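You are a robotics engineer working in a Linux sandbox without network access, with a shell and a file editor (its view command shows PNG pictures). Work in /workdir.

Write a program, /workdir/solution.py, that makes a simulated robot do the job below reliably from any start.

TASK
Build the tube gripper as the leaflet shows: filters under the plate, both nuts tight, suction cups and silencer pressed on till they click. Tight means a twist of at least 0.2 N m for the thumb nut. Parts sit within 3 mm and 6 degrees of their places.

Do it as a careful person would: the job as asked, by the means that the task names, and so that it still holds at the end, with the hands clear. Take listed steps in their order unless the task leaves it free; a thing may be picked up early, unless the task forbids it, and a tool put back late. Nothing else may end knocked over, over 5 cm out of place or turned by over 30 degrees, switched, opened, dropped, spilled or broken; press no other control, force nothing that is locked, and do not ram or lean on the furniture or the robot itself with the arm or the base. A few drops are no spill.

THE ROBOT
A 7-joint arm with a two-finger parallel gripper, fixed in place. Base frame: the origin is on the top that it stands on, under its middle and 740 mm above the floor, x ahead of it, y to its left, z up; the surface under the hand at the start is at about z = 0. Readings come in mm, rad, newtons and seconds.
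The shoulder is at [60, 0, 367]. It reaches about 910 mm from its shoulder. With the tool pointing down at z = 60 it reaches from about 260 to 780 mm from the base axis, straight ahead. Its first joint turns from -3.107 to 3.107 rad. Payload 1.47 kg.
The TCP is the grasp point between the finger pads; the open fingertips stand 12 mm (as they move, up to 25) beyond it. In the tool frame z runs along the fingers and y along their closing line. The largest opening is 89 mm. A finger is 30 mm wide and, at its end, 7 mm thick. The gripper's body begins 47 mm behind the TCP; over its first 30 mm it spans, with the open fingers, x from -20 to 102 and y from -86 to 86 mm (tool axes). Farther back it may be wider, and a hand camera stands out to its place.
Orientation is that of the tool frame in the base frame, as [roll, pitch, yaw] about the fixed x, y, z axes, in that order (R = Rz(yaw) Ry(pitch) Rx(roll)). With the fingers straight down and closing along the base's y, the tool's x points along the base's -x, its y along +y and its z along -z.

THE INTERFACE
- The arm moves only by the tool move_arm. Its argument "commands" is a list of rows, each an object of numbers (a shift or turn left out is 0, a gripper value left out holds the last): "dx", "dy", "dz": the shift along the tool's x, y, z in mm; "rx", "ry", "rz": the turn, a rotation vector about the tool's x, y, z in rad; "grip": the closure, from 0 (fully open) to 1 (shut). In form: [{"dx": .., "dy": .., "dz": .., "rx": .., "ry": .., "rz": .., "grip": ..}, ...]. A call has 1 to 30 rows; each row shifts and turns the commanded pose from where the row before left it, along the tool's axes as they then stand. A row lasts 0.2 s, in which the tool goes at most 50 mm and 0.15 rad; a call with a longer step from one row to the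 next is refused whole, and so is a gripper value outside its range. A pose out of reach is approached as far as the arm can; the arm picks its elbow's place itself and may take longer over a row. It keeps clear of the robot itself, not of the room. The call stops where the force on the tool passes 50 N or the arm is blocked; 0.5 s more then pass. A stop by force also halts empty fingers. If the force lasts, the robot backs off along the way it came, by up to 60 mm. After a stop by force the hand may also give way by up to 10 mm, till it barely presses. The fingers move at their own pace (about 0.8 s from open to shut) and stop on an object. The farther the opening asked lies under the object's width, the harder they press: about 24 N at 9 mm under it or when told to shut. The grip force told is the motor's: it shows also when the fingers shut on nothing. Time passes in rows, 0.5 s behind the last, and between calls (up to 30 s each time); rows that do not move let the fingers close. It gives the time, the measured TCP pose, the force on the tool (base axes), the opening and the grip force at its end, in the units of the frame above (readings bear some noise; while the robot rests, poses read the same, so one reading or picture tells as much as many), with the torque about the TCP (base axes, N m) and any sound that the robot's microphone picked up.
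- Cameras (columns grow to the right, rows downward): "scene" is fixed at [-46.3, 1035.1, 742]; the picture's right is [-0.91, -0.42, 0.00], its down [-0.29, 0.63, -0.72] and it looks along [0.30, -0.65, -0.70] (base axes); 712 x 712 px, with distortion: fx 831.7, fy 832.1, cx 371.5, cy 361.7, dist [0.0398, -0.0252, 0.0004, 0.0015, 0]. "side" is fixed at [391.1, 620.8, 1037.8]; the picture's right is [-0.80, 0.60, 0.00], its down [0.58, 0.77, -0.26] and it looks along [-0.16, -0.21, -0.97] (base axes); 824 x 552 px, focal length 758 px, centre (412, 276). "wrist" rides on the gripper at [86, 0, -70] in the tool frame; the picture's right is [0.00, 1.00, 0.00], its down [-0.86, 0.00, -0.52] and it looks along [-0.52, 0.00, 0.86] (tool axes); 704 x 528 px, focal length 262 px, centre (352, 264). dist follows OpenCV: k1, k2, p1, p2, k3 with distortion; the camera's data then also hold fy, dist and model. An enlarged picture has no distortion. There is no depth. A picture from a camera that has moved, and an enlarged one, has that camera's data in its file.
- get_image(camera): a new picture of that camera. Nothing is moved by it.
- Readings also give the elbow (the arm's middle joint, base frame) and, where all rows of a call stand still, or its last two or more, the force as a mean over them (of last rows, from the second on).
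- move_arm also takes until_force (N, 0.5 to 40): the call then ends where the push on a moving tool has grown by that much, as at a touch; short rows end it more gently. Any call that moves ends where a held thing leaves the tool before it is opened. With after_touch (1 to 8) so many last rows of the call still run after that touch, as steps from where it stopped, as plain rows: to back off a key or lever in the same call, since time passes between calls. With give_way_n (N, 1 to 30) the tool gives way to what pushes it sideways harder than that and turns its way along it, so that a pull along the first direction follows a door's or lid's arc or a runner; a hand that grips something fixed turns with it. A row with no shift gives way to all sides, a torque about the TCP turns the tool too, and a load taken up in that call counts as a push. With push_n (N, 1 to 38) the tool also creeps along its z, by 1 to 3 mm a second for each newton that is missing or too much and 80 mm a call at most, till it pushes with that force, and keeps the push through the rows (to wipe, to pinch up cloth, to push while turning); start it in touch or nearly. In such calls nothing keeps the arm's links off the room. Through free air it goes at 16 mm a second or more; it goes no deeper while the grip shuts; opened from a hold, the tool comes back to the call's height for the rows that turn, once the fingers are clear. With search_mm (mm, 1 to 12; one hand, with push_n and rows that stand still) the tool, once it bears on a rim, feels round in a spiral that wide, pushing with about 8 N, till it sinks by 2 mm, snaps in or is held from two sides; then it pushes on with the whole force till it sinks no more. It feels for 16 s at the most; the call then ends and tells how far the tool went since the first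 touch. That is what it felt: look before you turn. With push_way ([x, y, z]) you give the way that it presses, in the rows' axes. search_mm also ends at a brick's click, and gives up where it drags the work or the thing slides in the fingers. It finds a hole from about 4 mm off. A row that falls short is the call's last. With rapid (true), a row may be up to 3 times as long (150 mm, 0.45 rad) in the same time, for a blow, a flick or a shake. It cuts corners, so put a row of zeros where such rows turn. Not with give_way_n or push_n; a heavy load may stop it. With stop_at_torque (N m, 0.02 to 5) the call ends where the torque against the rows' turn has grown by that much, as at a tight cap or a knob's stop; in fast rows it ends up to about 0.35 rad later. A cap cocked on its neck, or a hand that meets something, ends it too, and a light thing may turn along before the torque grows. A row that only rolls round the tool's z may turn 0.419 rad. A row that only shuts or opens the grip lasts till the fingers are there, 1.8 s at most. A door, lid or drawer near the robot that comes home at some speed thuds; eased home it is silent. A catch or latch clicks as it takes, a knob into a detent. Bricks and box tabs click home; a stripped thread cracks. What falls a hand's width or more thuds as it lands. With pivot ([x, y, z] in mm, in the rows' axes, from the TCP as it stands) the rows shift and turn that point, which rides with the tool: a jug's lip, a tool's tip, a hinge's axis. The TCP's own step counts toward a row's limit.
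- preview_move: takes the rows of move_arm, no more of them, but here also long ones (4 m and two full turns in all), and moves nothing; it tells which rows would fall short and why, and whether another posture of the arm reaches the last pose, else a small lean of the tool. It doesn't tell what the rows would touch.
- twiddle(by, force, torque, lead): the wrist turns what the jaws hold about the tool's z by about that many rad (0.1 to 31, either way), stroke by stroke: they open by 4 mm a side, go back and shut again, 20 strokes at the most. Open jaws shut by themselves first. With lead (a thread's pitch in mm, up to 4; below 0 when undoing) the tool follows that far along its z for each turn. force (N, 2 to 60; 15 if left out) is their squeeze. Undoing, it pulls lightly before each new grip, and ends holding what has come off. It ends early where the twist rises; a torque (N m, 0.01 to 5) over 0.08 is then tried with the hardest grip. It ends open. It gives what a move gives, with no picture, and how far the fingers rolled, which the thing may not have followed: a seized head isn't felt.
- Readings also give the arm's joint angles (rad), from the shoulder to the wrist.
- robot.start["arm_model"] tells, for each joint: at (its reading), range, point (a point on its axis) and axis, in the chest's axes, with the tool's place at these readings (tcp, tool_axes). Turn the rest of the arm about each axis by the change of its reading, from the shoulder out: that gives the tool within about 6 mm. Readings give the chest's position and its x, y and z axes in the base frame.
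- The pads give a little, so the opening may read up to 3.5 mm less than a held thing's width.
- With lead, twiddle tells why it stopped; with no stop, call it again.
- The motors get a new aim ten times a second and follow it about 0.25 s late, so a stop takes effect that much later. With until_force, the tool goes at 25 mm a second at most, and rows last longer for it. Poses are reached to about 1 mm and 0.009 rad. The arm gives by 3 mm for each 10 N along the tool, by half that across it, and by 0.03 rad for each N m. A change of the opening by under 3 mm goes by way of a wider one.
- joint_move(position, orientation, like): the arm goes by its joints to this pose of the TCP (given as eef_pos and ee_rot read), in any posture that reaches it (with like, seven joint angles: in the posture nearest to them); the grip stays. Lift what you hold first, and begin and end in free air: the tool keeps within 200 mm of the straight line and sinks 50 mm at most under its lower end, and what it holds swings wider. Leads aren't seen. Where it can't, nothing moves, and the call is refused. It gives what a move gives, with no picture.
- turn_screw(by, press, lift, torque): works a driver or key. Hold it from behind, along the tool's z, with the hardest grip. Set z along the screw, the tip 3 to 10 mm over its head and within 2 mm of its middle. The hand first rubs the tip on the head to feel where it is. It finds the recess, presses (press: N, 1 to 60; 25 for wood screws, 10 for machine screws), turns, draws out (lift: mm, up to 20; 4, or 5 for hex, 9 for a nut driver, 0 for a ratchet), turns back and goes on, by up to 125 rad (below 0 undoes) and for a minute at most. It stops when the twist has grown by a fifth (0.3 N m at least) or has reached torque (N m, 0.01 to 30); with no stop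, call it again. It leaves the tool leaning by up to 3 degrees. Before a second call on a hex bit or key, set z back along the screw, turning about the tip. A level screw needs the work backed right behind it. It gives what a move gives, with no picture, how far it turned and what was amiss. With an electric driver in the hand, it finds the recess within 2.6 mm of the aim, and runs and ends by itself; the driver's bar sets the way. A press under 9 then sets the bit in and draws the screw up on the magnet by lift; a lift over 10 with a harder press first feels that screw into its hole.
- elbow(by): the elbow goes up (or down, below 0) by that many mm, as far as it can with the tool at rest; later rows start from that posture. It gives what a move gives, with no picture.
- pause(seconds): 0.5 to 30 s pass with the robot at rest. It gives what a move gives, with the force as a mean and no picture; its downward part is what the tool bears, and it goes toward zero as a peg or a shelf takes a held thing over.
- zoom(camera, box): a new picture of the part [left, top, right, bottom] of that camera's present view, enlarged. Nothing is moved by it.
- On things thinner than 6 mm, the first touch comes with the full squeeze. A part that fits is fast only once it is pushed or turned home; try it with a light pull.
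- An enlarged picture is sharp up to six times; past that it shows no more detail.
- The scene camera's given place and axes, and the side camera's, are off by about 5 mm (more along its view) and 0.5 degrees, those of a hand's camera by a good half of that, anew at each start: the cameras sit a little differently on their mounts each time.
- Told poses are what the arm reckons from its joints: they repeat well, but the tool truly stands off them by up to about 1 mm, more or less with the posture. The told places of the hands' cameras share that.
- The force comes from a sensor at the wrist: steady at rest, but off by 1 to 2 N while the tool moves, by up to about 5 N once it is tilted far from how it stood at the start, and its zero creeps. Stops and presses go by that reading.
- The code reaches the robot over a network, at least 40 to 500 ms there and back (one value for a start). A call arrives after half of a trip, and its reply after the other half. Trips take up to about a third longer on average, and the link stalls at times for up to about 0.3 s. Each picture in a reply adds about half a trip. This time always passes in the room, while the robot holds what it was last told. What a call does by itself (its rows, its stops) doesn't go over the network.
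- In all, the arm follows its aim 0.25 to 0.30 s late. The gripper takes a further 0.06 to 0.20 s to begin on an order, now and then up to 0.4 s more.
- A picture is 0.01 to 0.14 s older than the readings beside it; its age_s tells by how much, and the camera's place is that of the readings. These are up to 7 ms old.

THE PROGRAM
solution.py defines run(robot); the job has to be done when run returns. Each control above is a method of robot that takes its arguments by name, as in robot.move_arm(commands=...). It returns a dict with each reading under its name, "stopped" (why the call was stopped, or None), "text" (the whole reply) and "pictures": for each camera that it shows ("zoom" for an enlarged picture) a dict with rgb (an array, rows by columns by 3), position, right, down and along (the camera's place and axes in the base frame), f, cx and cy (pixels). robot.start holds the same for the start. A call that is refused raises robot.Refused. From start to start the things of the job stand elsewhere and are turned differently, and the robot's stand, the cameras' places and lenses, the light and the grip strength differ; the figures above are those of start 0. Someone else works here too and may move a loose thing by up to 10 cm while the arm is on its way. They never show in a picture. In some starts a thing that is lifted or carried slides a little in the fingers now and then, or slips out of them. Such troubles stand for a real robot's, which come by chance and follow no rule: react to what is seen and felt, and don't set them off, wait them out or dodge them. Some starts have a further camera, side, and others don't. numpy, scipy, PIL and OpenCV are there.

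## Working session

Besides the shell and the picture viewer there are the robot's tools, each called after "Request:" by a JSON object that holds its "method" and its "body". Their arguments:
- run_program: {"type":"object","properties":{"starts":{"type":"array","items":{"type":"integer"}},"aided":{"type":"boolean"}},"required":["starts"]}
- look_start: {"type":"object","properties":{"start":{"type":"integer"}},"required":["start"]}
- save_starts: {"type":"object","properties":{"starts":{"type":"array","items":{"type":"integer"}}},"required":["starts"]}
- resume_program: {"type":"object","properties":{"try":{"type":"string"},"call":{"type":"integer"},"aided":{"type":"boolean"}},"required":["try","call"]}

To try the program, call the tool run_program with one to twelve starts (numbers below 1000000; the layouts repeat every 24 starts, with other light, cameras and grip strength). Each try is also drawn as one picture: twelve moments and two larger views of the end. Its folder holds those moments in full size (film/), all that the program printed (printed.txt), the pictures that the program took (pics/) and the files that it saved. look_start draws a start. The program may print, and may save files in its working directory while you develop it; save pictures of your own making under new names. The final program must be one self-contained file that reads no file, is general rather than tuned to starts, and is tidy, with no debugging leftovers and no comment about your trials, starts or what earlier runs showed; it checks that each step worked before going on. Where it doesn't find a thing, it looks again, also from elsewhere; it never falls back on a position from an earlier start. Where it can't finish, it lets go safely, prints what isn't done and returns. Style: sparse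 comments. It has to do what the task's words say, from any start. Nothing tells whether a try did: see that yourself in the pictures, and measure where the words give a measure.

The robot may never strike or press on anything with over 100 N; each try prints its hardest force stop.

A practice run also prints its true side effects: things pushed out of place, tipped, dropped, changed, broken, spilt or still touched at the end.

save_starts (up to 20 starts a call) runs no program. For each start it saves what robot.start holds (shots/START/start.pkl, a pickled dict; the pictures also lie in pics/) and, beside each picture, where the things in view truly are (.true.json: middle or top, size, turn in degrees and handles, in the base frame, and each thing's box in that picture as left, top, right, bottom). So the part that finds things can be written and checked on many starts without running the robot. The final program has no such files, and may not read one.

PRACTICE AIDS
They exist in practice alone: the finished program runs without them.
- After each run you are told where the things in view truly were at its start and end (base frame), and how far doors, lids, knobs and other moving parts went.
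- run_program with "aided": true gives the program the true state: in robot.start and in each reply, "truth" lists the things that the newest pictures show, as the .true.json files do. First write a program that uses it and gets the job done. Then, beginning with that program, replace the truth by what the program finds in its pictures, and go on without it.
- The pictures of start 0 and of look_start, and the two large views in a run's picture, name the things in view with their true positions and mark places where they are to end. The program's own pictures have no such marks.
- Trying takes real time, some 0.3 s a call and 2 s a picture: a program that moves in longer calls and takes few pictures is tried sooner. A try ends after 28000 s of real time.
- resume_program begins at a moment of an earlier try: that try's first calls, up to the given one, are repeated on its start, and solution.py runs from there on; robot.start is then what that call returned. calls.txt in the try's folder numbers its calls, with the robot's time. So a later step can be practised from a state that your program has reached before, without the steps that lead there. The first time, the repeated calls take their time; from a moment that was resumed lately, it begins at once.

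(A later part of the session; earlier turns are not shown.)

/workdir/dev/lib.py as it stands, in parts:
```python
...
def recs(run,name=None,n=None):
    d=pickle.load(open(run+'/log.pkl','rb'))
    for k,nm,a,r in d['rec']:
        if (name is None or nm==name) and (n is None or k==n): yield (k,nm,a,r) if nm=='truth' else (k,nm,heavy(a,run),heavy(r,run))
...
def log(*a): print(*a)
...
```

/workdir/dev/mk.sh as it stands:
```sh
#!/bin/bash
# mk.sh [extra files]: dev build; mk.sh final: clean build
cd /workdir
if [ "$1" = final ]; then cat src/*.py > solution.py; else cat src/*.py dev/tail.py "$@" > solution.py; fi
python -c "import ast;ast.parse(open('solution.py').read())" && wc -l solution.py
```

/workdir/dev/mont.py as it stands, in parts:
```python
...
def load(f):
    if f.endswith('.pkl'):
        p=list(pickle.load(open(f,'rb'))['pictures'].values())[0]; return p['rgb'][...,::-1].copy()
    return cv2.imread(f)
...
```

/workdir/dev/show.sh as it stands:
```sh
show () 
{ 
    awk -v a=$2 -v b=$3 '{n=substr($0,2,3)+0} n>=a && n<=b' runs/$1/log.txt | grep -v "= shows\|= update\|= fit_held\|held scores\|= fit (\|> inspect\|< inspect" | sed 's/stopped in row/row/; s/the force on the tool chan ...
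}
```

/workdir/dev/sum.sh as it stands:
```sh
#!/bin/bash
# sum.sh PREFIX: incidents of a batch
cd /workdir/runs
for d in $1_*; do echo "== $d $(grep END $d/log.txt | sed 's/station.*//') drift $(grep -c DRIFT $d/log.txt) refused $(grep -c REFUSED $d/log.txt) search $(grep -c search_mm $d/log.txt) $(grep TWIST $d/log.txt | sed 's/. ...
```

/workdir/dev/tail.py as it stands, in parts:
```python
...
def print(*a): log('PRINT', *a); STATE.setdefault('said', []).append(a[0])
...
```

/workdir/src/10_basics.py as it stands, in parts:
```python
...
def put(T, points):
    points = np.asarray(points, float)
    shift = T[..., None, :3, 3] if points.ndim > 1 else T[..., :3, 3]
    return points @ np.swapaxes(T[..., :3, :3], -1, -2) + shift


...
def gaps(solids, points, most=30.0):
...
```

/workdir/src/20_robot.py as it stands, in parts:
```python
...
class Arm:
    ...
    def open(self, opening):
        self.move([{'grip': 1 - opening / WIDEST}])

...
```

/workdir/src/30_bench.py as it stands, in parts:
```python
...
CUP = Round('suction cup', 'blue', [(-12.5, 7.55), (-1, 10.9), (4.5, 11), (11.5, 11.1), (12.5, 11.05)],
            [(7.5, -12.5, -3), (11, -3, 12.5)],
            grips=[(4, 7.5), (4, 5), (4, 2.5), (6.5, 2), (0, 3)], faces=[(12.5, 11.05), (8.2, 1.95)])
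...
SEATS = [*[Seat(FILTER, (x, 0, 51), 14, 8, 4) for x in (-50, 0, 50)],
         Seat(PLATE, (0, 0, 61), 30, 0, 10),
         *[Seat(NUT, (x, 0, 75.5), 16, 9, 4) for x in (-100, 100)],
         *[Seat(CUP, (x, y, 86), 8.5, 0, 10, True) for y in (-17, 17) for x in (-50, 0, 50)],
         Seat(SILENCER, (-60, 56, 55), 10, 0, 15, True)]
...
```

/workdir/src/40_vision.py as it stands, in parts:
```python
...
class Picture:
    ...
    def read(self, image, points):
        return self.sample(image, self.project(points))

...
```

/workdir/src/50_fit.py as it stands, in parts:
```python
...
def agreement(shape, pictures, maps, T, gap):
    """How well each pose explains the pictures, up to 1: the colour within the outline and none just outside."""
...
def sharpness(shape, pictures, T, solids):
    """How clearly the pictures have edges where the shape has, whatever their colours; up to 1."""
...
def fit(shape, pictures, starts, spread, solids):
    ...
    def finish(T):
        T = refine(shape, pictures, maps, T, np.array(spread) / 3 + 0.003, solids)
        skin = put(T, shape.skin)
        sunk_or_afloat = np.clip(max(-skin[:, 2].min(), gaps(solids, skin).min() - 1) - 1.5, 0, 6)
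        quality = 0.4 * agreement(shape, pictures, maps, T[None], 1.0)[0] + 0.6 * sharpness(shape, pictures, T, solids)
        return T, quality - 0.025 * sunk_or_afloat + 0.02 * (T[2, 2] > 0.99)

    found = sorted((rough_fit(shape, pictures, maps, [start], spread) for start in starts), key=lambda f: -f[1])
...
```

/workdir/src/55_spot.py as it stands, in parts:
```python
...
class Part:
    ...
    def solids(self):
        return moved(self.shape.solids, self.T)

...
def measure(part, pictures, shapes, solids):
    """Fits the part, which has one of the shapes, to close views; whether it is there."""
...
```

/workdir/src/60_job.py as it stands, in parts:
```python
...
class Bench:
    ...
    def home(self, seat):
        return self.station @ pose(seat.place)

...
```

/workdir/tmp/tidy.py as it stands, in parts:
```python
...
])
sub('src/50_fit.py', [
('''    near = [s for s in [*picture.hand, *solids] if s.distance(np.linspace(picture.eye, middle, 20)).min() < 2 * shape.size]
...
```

```bash
cd /workdir/runs/034_start84 && awk '$3=="s" && $2>760 && $2<1230 && ($4=="zoom"||$4=="get_image") {printf "%s:%s:%s ", $1,$2,$4}' calls.txt; echo; ls pics/*.png | wc -l; ls pics/*.png | tail -90 | tr '\n' ' ' | sed 's/pics\///g'; cat pics/$(ls pics | grep json | tail -1) | head -c 600; sed -n 1,40p /workdir/dev/lib.py
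```

```text
416:760.9:zoom 423:770.5:zoom 426:774.4:zoom 428:777.6:zoom 434:787.2:zoom 440:799.5:zoom 449:813.9:zoom 451:817.8:zoom 457:827.7:zoom 463:837.6:zoom 470:847.3:zoom 473:851.9:zoom 476:858.0:zoom 483:867.7:zoom 492:886.1:get_image 494:888.7:get_image 496:893.8:get_image 498:897.9:zoom 500:900.9:zoom 502:903.6:zoom 504:906.6:zoom 506:911.8:zoom 508:914.8:zoom 512:950.4:get_image 514:953.8:get_image 516:958.8:get_image 518:961.5:zoom 520:964.6:zoom 522:966.6:zoom 524:972.5:zoom 526:979.8:zoom 528:983.0:zoom 532:1019.8:get_image 534:1022.2:get_image 536:1027.2:get_image 538:1030.8:zoom 540:1033.5:zoom 542:1037.8:zoom 544:1040.8:zoom 546:1045.2:zoom 548:1048.1:zoom 552:1084.2:get_image 554:1088.2:get_image 556:1091.0:get_image 558:1092.8:zoom 560:1098.5:zoom 562:1101.7:zoom 564:1104.6:zoom 566:1108.7:zoom 568:1111.8:zoom 572:1147.3:get_image 574:1152.3:get_image 576:1156.8:get_image 578:1161.7:zoom 580:1164.7:zoom 582:1167.8:zoom 584:1170.8:zoom 586:1174.6:zoom 588:1177.7:zoom 591:1191.3:zoom 599:1205.2:zoom 605:1213.4:zoom 608:1217.5:zoom 610:1220.6:zoom 612:1223.3:zoom 614:1226.4:zoom 
142
418_zoom.png 420_wrist.png 423_wrist.png 425_wrist.png 427_zoom.png 429_zoom.png 432_zoom.png 439_zoom.png 447_zoom.png 451_zoom.png 453_zoom.png 459_zoom.png 465_zoom.png 472_zoom.png 476_zoom.png 478_zoom.png 484_zoom.png 490_zoom.png 500_zoom.png 502_zoom.png 508_zoom.png 514_zoom.png 521_zoom.png 524_zoom.png 528_zoom.png 535_zoom.png 544_wrist.png 546_wrist.png 548_wrist.png 550_zoom.png 552_zoom.png 555_zoom.png 557_zoom.png 559_zoom.png 561_zoom.png 565_wrist.png 568_wrist.png 570_wrist.png 572_zoom.png 574_zoom.png 576_zoom.png 578_zoom.png 580_zoom.png 582_zoom.png 587_wrist.png 589_wrist.png 591_wrist.png 593_zoom.png 595_zoom.png 597_zoom.png 599_zoom.png 601_zoom.png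 603_zoom.png 608_wrist.png 610_wrist.png 612_wrist.png 614_zoom.png 616_zoom.png 618_zoom.png 620_zoom.png 622_zoom.png 624_zoom.png 629_wrist.png 631_wrist.png 633_wrist.png 635_zoom.png 637_zoom.png 639_zoom.png 641_zoom.png 643_zoom.png 645_zoom.png 648_zoom.png 657_zoom.png 663_zoom.png 666_zoom.png 668_zoom.png 670_zoom.png 672_zoom.png 678_zoom.png 684_zoom.png 689_zoom.png 692_zoom.png 694_zoom.png 697_zoom.png 699_zoom.png 705_zoom.png 712_zoom.png 719_zoom.png 722_zoom.png 724_zoom.png {"position": [259.7, -323.2, 283.2], "right": [-0.6493, 0.7606, -0.003], "down": [0.6483, 0.5555, 0.5209], "along": [0.3978, 0.3363, -0.8537], "f": 445.2, "cx": 350.3, "cy": 274.2, "age_s": 0.019}import pickle,sys,time,json,glob
for f in sorted(glob.glob('/workdir/src/[1-5]*.py')): exec(compile(open(f).read(),f,'exec'))
np.set_printoptions(precision=2,suppress=True,linewidth=200)
def draw(p,pts,col=(0,0,255),im=None,gamma=.75):
    im=(255*(p.rgb[...,::-1]/255.)**gamma).astype(np.uint8).copy() if im is None else im
    for u in p.project(pts): cv2.circle(im,tuple(np.round(np.clip(u,-2000,2000)*16).astype(int)),24,col,-1,cv2.LINE_AA,4)
    return im
def mont(ims,cols,sc=1,name='tmp/m.png'):
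    ims=[cv2.resize(i,None,fx=sc,fy=sc,interpolation=cv2.INTER_AREA) for i in ims]
    while len(ims)%cols: ims.append(ims[0]*0)
    cv2.imwrite(name,np.vstack([np.hstack(ims[i:i+cols]) for i in range(0,len(ims),cols)]))
def hand_at(l): return moved(finger_solids(l['opening'])+body_solids(l['opening']),l['tool'])
for f in sorted(glob.glob('/workdir/src/6*.py')): exec(compile(open(f).read(),f,'exec'))
def heavy(v,run):
    if isinstance(v,tuple) and v[0]=='pic':
        p=Picture.__new__(Picture); p.__dict__.update(v[1]); p.hand=heavy(v[2],run)
        order=[int(l.split()[0]) for l in open(run+'/calls.txt') if l.split()[-1] in ('zoom','get_image')]; files=sorted((f for f in glob.glob(run+'/pics/*.png') if '/000_' not in f),key=lambda f:int(f.split('/')[-1].split('_')[0]))
        p.rgb=cv2.imread(files[order.index(p.n)])[...,::-1].copy(); return p
    if isinstance(v,tuple) and v[0]=='solid': return Solid(*v[1:])
    if isinstance(v,tuple) and v[0]=='shape': return {s.name:s for s in SHAPES}[v[1]]
    if isinstance(v,tuple) and v[0]=='part': return Part({s.name:s for s in SHAPES}[v[1]],v[2],v[3])
    if isinstance(v,list): return [heavy(x,run) for x in v]
    return v
def recs(run,name=None,n=None):
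    d=pickle.load(open(run+'/log.pkl','rb'))
    for k,nm,a,r in d['rec']:
        if (name is None or nm==name) and (n is None or k==n): yield (k,nm,a,r) if nm=='truth' else (k,nm,heavy(a,run),heavy(r,run))
def overlay(p,sh,T,label='',im=None,col=(0,0,255)):
    pts,n,cnt=(v[0] for v in sh.outline(T[None],p.eye)); im=draw(p,pts[cnt],col,im); im=draw(p,face_lines(sh.lines,T,p.eye)[0],(0,255,255),im)
    if label: im=cv2.resize(im,(704,528)); cv2.putText(im,label,(10,40),0,1.2,(0,255,255),2)
    return im
def log(*a): print(*a)
def brief(v): return f'{v[:3,3]}/{np.degrees(angle_between(v[:3,2],Z)):.1f}'
```

```bash
cd /workdir && python - <<'E'
import cv2,numpy as np
ims=[]
for n in (500,502,508,514,521,524,528,535,550,552,555,557,559,561,572,574,576,578,580,582):
    im=cv2.imread(f'runs/034_start84/pics/{n}_zoom.png'); im=cv2.resize(im,(352,264),interpolation=cv2.INTER_AREA); cv2.putText(im,str(n),(5,25),0,.8,(0,255,255),2); ims.append(im)
cv2.imwrite('tmp/m.png',np.vstack([np.hstack(ims[i:i+4]) for i in range(0,20,4)]))
E
```

```text
(no output)
```

View /workdir/tmp/m.png

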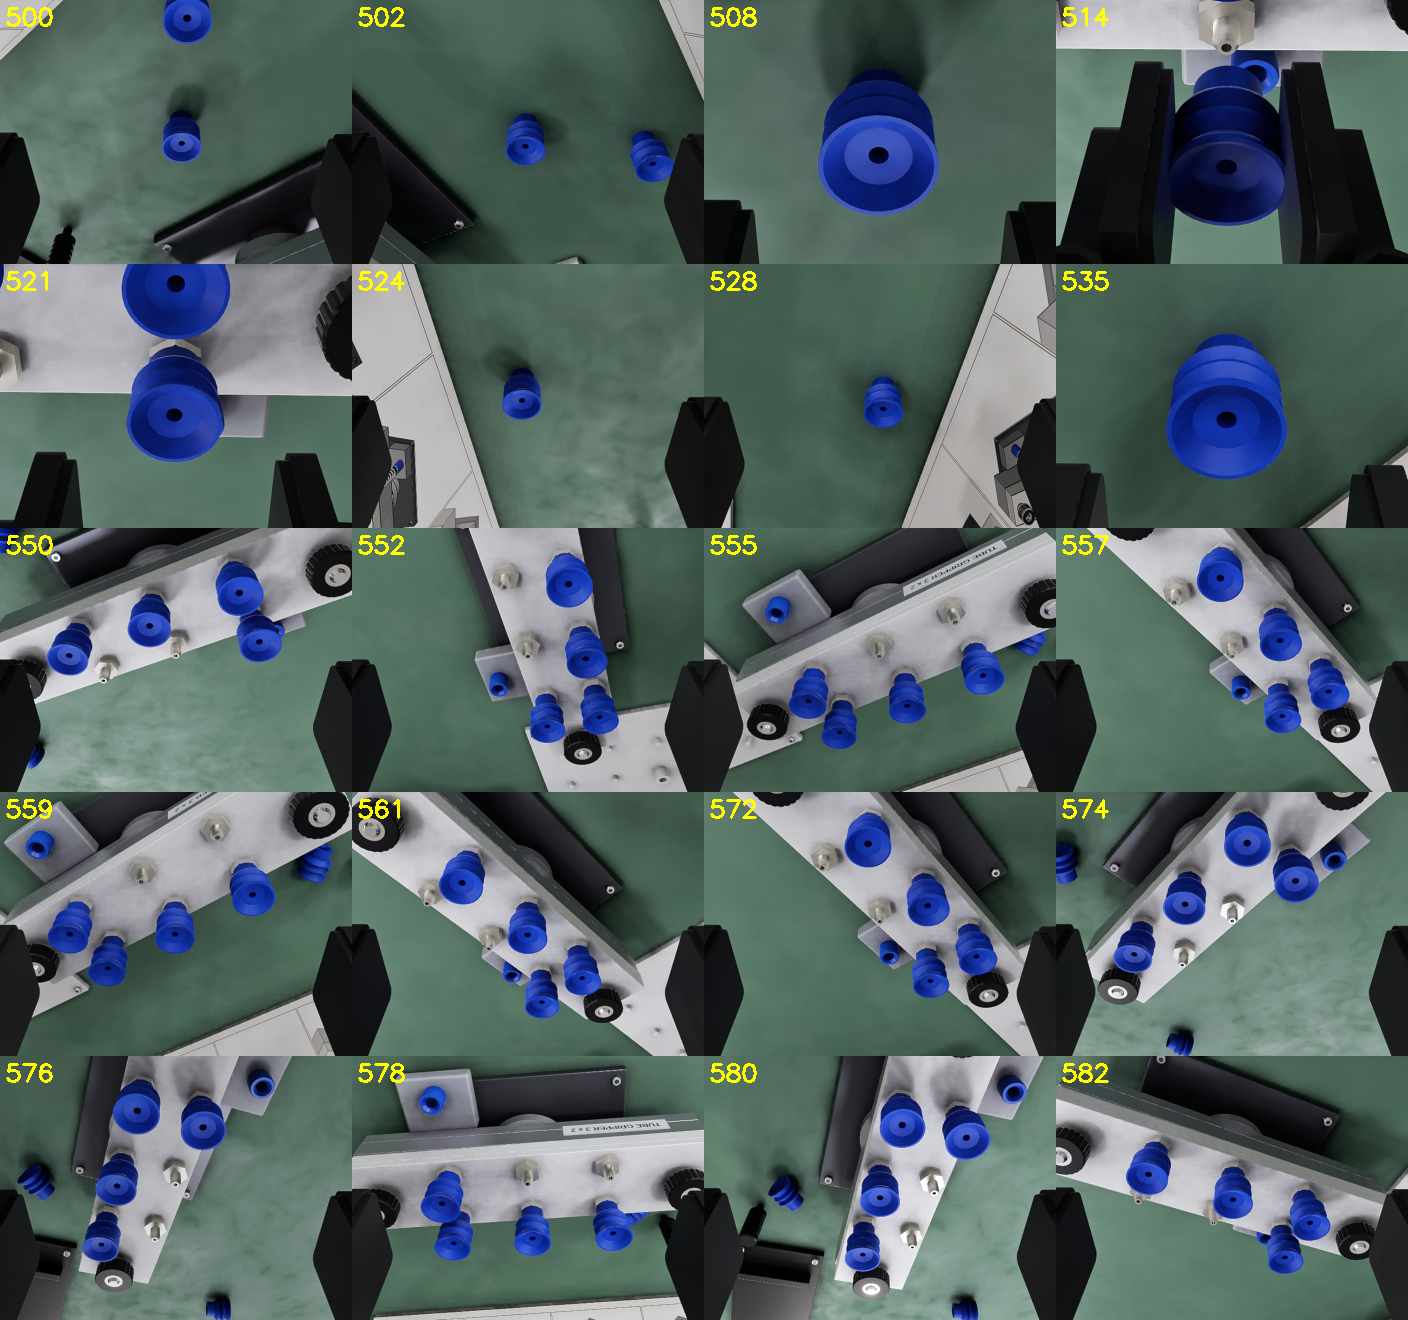

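```bash
cd /workdir && cp solution.py tmp/final_034.py && dev/mk.sh
```

```text
1699 solution.py
```

Request:
{"method": "run_program", "body": {"starts": [84], "aided": false}}

```text
start 84: the program ran to its end; ended at 945 s after 517 calls; force stops 0; side effects: none; picture: runs/035_start84/film.png
truly, at the start (base frame, mm): bronze filter middle [618.0, -167.0, 11.0], turned 130.0 degrees; bronze filter middle [524.0, -115.0, 11.0], turned -36.0 degrees; bronze filter middle [217.0, -325.0, 11.0], turned -84.0 degrees; cup plate middle [768.0, -172.0, 14.0], turned 127.0 degrees; thumb nut middle [186.0, -415.0, 8.0], turned 97.0 degrees; thumb nut middle [-64.0, -369.0, 8.0], turned 158.0 degrees; suction cup middle [335.0, -388.0, 13.0], turned 67.0 degrees; suction cup middle [285.0, -447.0, 13.0], turned -164.0 degrees; suction cup middle [96.0, -150.0, 13.0], turned 49.0 degrees; suction cup middle [215.0, -98.0, 13.0], turned -76.0 degrees; suction cup middle [463.0, -213.0, 13.0], turned 32.0 degrees; suction cup middle [367.0, -106.0, 13.0], turned 93.0 degrees; silencer middle [471.0, -358.0, 21.0], turned 138.0 degrees
truly, at the end (base frame, mm): bronze filter middle [401.0, -255.0, 51.0], turned 131.0 degrees; bronze filter middle [300.0, -256.0, 51.0], turned -41.0 degrees; bronze filter middle [350.0, -254.0, 51.0], turned -77.0 degrees; cup plate middle [350.0, -255.0, 68.0], turned 1.0 degrees; thumb nut middle [450.0, -255.0, 75.0], turned 78.0 degrees; thumb nut middle [250.0, -255.0, 75.0], turned 163.0 degrees; suction cup middle [349.0, -238.0, 86.0], turned 127.0 degrees; suction cup middle [399.0, -238.0, 86.0], turned 57.0 degrees; suction cup middle [350.0, -272.0, 86.0], turned 82.0 degrees; suction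 cup middle [300.0, -273.0, 86.0], turned -105.0 degrees; suction cup middle [400.0, -272.0, 86.0], turned 33.0 degrees; suction cup middle [299.0, -239.0, 86.0], turned 17.0 degrees; silencer middle [290.0, -199.0, 55.0], turned -161.0 degrees; leaflet middle [358.0, -583.0, 133.0], turned -178.0 degrees
The tube gripper is built. retries 1
```

```bash
cd /workdir && cat > tmp/t_ph.py <<'E'
exec(open('/workdir/dev/lib.py').read())
d=pickle.load(open('runs/035_start84/log.pkl','rb'))
k,nm,a,r=next(x for x in recs('runs/035_start84','fit'))
mat=a[1][0].mat
def pic(n):
    j=json.load(open(f'runs/034_start84/pics/{n}_zoom.json')); j['rgb']=cv2.imread(f'runs/034_start84/pics/{n}_zoom.png')[...,::-1].copy()
    return Picture(j,mat,(),d['mount'])
b=Bench(); b.station=d['station']; b.done=SEATS[:10]; seat=SEATS[10]
for pair in ((555,557),(576,578),(597,599),(618,620),(639,641)):
    part=Part(CUP,b.home(seat)); ok=measure(part,[pic(n) for n in pair],[CUP],b.solids(seat))
    print(pair,ok,put(np.linalg.inv(b.station),part.place))
E
python tmp/t_ph.py; source dev/show.sh; dev/sum.sh 035
```

```text
(555, 557) True [  0.09 -17.09  85.88]
(576, 578) True [  0.33 -17.2   85.6 ]
(597, 599) True [  0.11 -17.4   85.93]
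(618, 620) True [  0.26 -17.36  86.19]
(639, 641) True [  0.07 -17.34  85.82]
== 035_start84 [517   945] END done 13 real 1146 cpu 36  drift 0 refused 0 search 2  0.41 grip 27.1  0.36 grip 27.3 
[ 78 137] the filter has moved.
```

```bash
cd /workdir && python - <<'E'
p='src/50_fit.py'; s=open(p).read()
a='''        quality = 0.4 * agreement(shape, pictures, maps, T[None], 1.0)[0] + 0.6 * sharpness(shape, pictures, T, solids)
        return T, quality - 0.025 * sunk_or_afloat + 0.02 * (T[2, 2] > 0.99)
'''
b='''        is_another = gaps([s for s in solids if s.colour == shape.colour], T[None, :3, 3])[0] < 0
        quality = 0.4 * agreement(shape, pictures, maps, T[None], 1.0)[0] + 0.6 * sharpness(shape, pictures, T, solids)
        return T, quality - is_another - 0.025 * sunk_or_afloat + 0.02 * (T[2, 2] > 0.99)
'''
assert s.count(a)==1; open(p,'w').write(s.replace(a,b))
E
python tmp/t_ph.py; cat tmp/t_meas.py tmp/t_meas2.py
```

```text
(555, 557) False [ 0. 17. 86.]
(576, 578) False [ 0. 17. 86.]
(597, 599) False [ 0. 17. 86.]
(618, 620) False [ 0. 17. 86.]
(639, 641) False [ 0. 17. 86.]
exec(open('dev/lib.py').read())
cases=pickle.load(open('tmp/cases.pkl','rb'))
seen={}; todo=[]
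for run,k,i,name,T,q in cases:
    if (run,k) in seen: continue
    near=sum(r==run and np.linalg.norm(p-T[:3,3])<15 for (r,_),p in seen.items())
    seen[run,k]=T[:3,3]
    dark=name in ('thumb nut','silencer')
    if not dark and name!='cup plate' and abs(T[2,2])>.98 and q>.8 and k%5: continue
    if near<(4 if dark else 2) or run.endswith('66'): todo.append((run,k,i,name,T,q))
_fit=fit; got=[]
def fit(*a):
    r=_fit(*a); got.append((a[0].name,*r)); return r
res=[]; cache={}
for run,k,i,name,T0,q0 in todo[int(sys.argv[1])::2]:
    if run not in cache: cache={run:pickle.load(open(run+'/log.pkl','rb'))}
    shape,pics,starts,spread,solids=heavy(cache[run]['rec'][i][2],run)
    solids=[s for s in solids if not(s.colour=='dark'==shape.colour and s.round and s.half[0]<15 and np.linalg.norm(s.frame[:3,3]-starts[0][:3,3])<30)]
    part=Part(shape,starts[0]); got=[]; t=time.time()
    ok=measure(part,pics,[NUT,SILENCER] if shape.colour=='dark' else [shape],solids)
    nm,T,q=max(got,key=lambda g:g[2])
    old=max((c for c in cases if c[:2]==(run,k)),key=lambda c:c[5])
    res.append((run,k,ok,nm,T,q,shares(pics,{s.name:s for s in SHAPES}[nm],T,solids),old[3:],time.time()-t))
pickle.dump(res,open(f'tmp/meas{sys.argv[1]}.pkl','wb')); print(len(res))
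exec(open('dev/lib.py').read())
res=pickle.load(open('tmp/meas0.pkl','rb'))+pickle.load(open('tmp/meas1.pkl','rb')); res.sort(key=lambda r:(r[3],*r[:2]))
b=lambda T:f"{np.round(T[:3,3]).astype(int)}/{int(np.degrees(angle_between(T[:3,2],Z)))}"
n=0
for run,k,ok,nm,T,q,sc,old,t in res:
    ang=angle_between(T[:3,2],old[1][:3,2]); ang=min(ang,np.pi-ang) if nm=='filter' else ang
    same=nm==old[0] and np.linalg.norm(T[:3,3]-old[1][:3,3])<1 and ang<.08
    if (not same or q<.55 or not ok) and (q>.38 or old[2]>.35): print(run[5:8],run[-2:],k,'OK' if ok else '--',nm[:5],b(T),f'{q:.2f}',np.round(sc,1),'' if same else f'| {old[0][:5]} {b(old[1])}',f'{old[2]:.2f}')
    else: n+=1
print(n,'fine; time',np.mean([r[-1] for r in res]))
```

```bash
cd /workdir && python tmp/t_meas2.py > tmp/a0.txt; (python tmp/t_meas.py 0 & python tmp/t_meas.py 1; wait); python tmp/t_meas2.py > tmp/a1.txt; diff tmp/a0.txt tmp/a1.txt | cut -c1-160 | head -40; tail -1 tmp/a1.txt
```

```text
184
184
15d14
< 032 71 581 -- sucti [237 351  85]/2 0.58 [0] | sucti [246 348  94]/95 0.07
26c25
< 343 fine; time 1.8166664398234824
---
> 344 fine; time 1.422436281390812
344 fine; time 1.422436281390812
```

```bash
cd /workdir && ls -la dev; for f in dev/*.py; do case $f in dev/tail.py|dev/lib.py) ;; *) echo "== $f $(wc -l < $f)";; esac; done; ls runs | sed 's/_start/ /' | awk '{a[$1]=a[$1]" "$2} END{for(k in a) print k":"a[k]}' | sort | tr '\n' ';'; grep -h "left the tool" runs/0{28,32,33}_*/log.txt | grep -v "PRINT\|Trouble" | cut -c1-110
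```

```text
total 140
drwxr-xr-x 2 agent agent 4096 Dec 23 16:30 .
drwxr-xr-x 9 agent agent 4096 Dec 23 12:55 ..
-rw-r--r-- 1 agent agent 3533 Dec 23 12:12 ba_body.py
-rw-r--r-- 1 agent agent 5010 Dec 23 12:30 base.py
-rw-r--r-- 1 agent agent 1301 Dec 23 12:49 fake.py
-rw-r--r-- 1 agent agent 3455 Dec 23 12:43 find_test.py
-rw-r--r-- 1 agent agent 6018 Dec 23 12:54 gather_tail.py
-rw-r--r-- 1 agent agent 1475 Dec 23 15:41 held.py
-rw-r--r-- 1 agent agent 1029 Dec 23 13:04 jm_tail.py
-rw-r--r-- 1 agent agent 2332 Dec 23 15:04 lib.py
-rwxr-xr-x 1 agent agent  272 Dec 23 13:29 mk.sh
-rw-r--r-- 1 agent agent  419 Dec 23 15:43 mk_held.py
-rw-r--r-- 1 agent agent  691 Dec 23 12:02 mont.py
-rw-r--r-- 1 agent agent 1822 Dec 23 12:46 ortho2.py
-rw-r--r-- 1 agent agent 1407 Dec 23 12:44 ortho_all.py
-rw-r--r-- 1 agent agent  303 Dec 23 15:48 show.sh
-rw-r--r-- 1 agent agent 1404 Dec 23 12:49 stations.py
-rwxr-xr-x 1 agent agent  470 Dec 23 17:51 sum.sh
-rw-r--r-- 1 agent agent  828 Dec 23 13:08 t_cal.py
-rw-r--r-- 1 agent agent 1574 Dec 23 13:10 t_fit.py
-rw-r--r-- 1 agent agent 1566 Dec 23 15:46 t_held.py
-rw-r--r-- 1 agent agent 1965 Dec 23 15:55 t_odd.py
-rw-r--r-- 1 agent agent 2010 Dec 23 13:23 t_plan.py
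-rw-r--r-- 1 agent agent 1191 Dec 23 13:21 t_prof.py
-rw-r--r-- 1 agent agent 1358 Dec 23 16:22 t_route.py
-rw-r--r-- 1 agent agent 1978 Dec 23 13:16 t_spot.py
-rw-r--r-- 1 agent agent 1494 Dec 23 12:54 t_station.py
-rw-r--r-- 1 agent agent 6518 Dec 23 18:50 tail.py
-rw-r--r-- 1 agent agent  608 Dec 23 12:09 tools.py
-rw-r--r-- 1 agent agent  376 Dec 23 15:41 v_held.py
-rw-r--r-- 1 agent agent  306 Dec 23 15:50 v_shows.py
-rw-r--r-- 1 agent agent 2736 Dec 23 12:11 vis.py
== dev/ba_body.py 53
== dev/base.py 96
== dev/fake.py 21
== dev/find_test.py 56
== dev/gather_tail.py 93
== dev/held.py 19
== dev/jm_tail.py 11
== dev/mk_held.py 7
== dev/mont.py 14
== dev/ortho2.py 27
== dev/ortho_all.py 20
== dev/stations.py 1
== dev/t_cal.py 11
== dev/t_fit.py 25
== dev/t_held.py 21
== dev/t_odd.py 25
== dev/t_plan.py 31
== dev/t_prof.py 21
== dev/t_route.py 16
== dev/t_spot.py 26
== dev/t_station.py 17
== dev/tools.py 14
== dev/v_held.py 7
== dev/v_shows.py 7
== dev/vis.py 53
003: 0;004: 0;005: 0;006: 0;007: 0;008: 0;009: 0;010: 0;011: 0;012: 0;013: 5;014: 5;015: 30 35 38;016: 24 25 26 27 28 29 30 31 32 33 34 35;017: 24;018: 24 28;019: 24 28 38;020: 38;021: 38;022: 38;023: 38;024: 38;025: 24 25 26 27 28 29 30 31 32 33 34 35;026: 36 37 38 39 40 41 42 43 44 45 46 47;027: 38;028: 48 49 50 51 52 53 54 55 56 57 58 59;029: 50;030: 58;031: 50;032: 60 61 62 63 64 65 66 67 68 69 70 71;033: 72 73 74 75 76 77 78 79 80 81 82 83;034: 84 85 86 87 88 89 90 91 92 93 94 95;035: 84;[ 39    80]     joint_move {} p [500.2, 306.1, 140.1] F [0.3, 0.2, -0.3] w 0.0  the held thing left the tool; 
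[311   834]     joint_move {} p [-133.7, -342.6, 79.0] F [-0.1, -0.1, 0.9] w 0.0  the held thing left the tool
[139   267]   joint_move {} p [49.0, 511.9, 83.7] F [-0.8, -0.9, 0.4] w 0.0  the held thing left the tool; the
[478   821]     joint_move {} p [239.0, 351.0, 164.8] F [-0.3, 0.7, 0.8] w 0.0  the held thing left the tool; 
[125   243]     move_arm {'until_force': 12} p [327.9, 646.1, 64.1] F [0.1, 0.3, -0.3] w 0.0  stopped in row 8
[112   198]     joint_move {} p [453.4, 304.3, 160.3] F [-0.8, 0.1, 0.1] w 0.0  the held thing left the tool; 
[ 61   114]     move_arm {'until_force': 12} p [606.6, -267.5, 68.2] F [0.0, 0.0, -0.1] w 0.0  stopped in row 
[ 84   155]     joint_move {} p [400.0, -254.2, 139.9] F [-0.2, 0.2, 0.1] w 0.0  the held thing left the tool;
[491   905]     move_arm {} p [398.9, -270.6, 165.3] F [-1.0, -0.3, -1.0] w 0.0  stopped in row 1: the held th
```

```bash
cd /workdir && dev/mk.sh
```

```text
1700 solution.py
```

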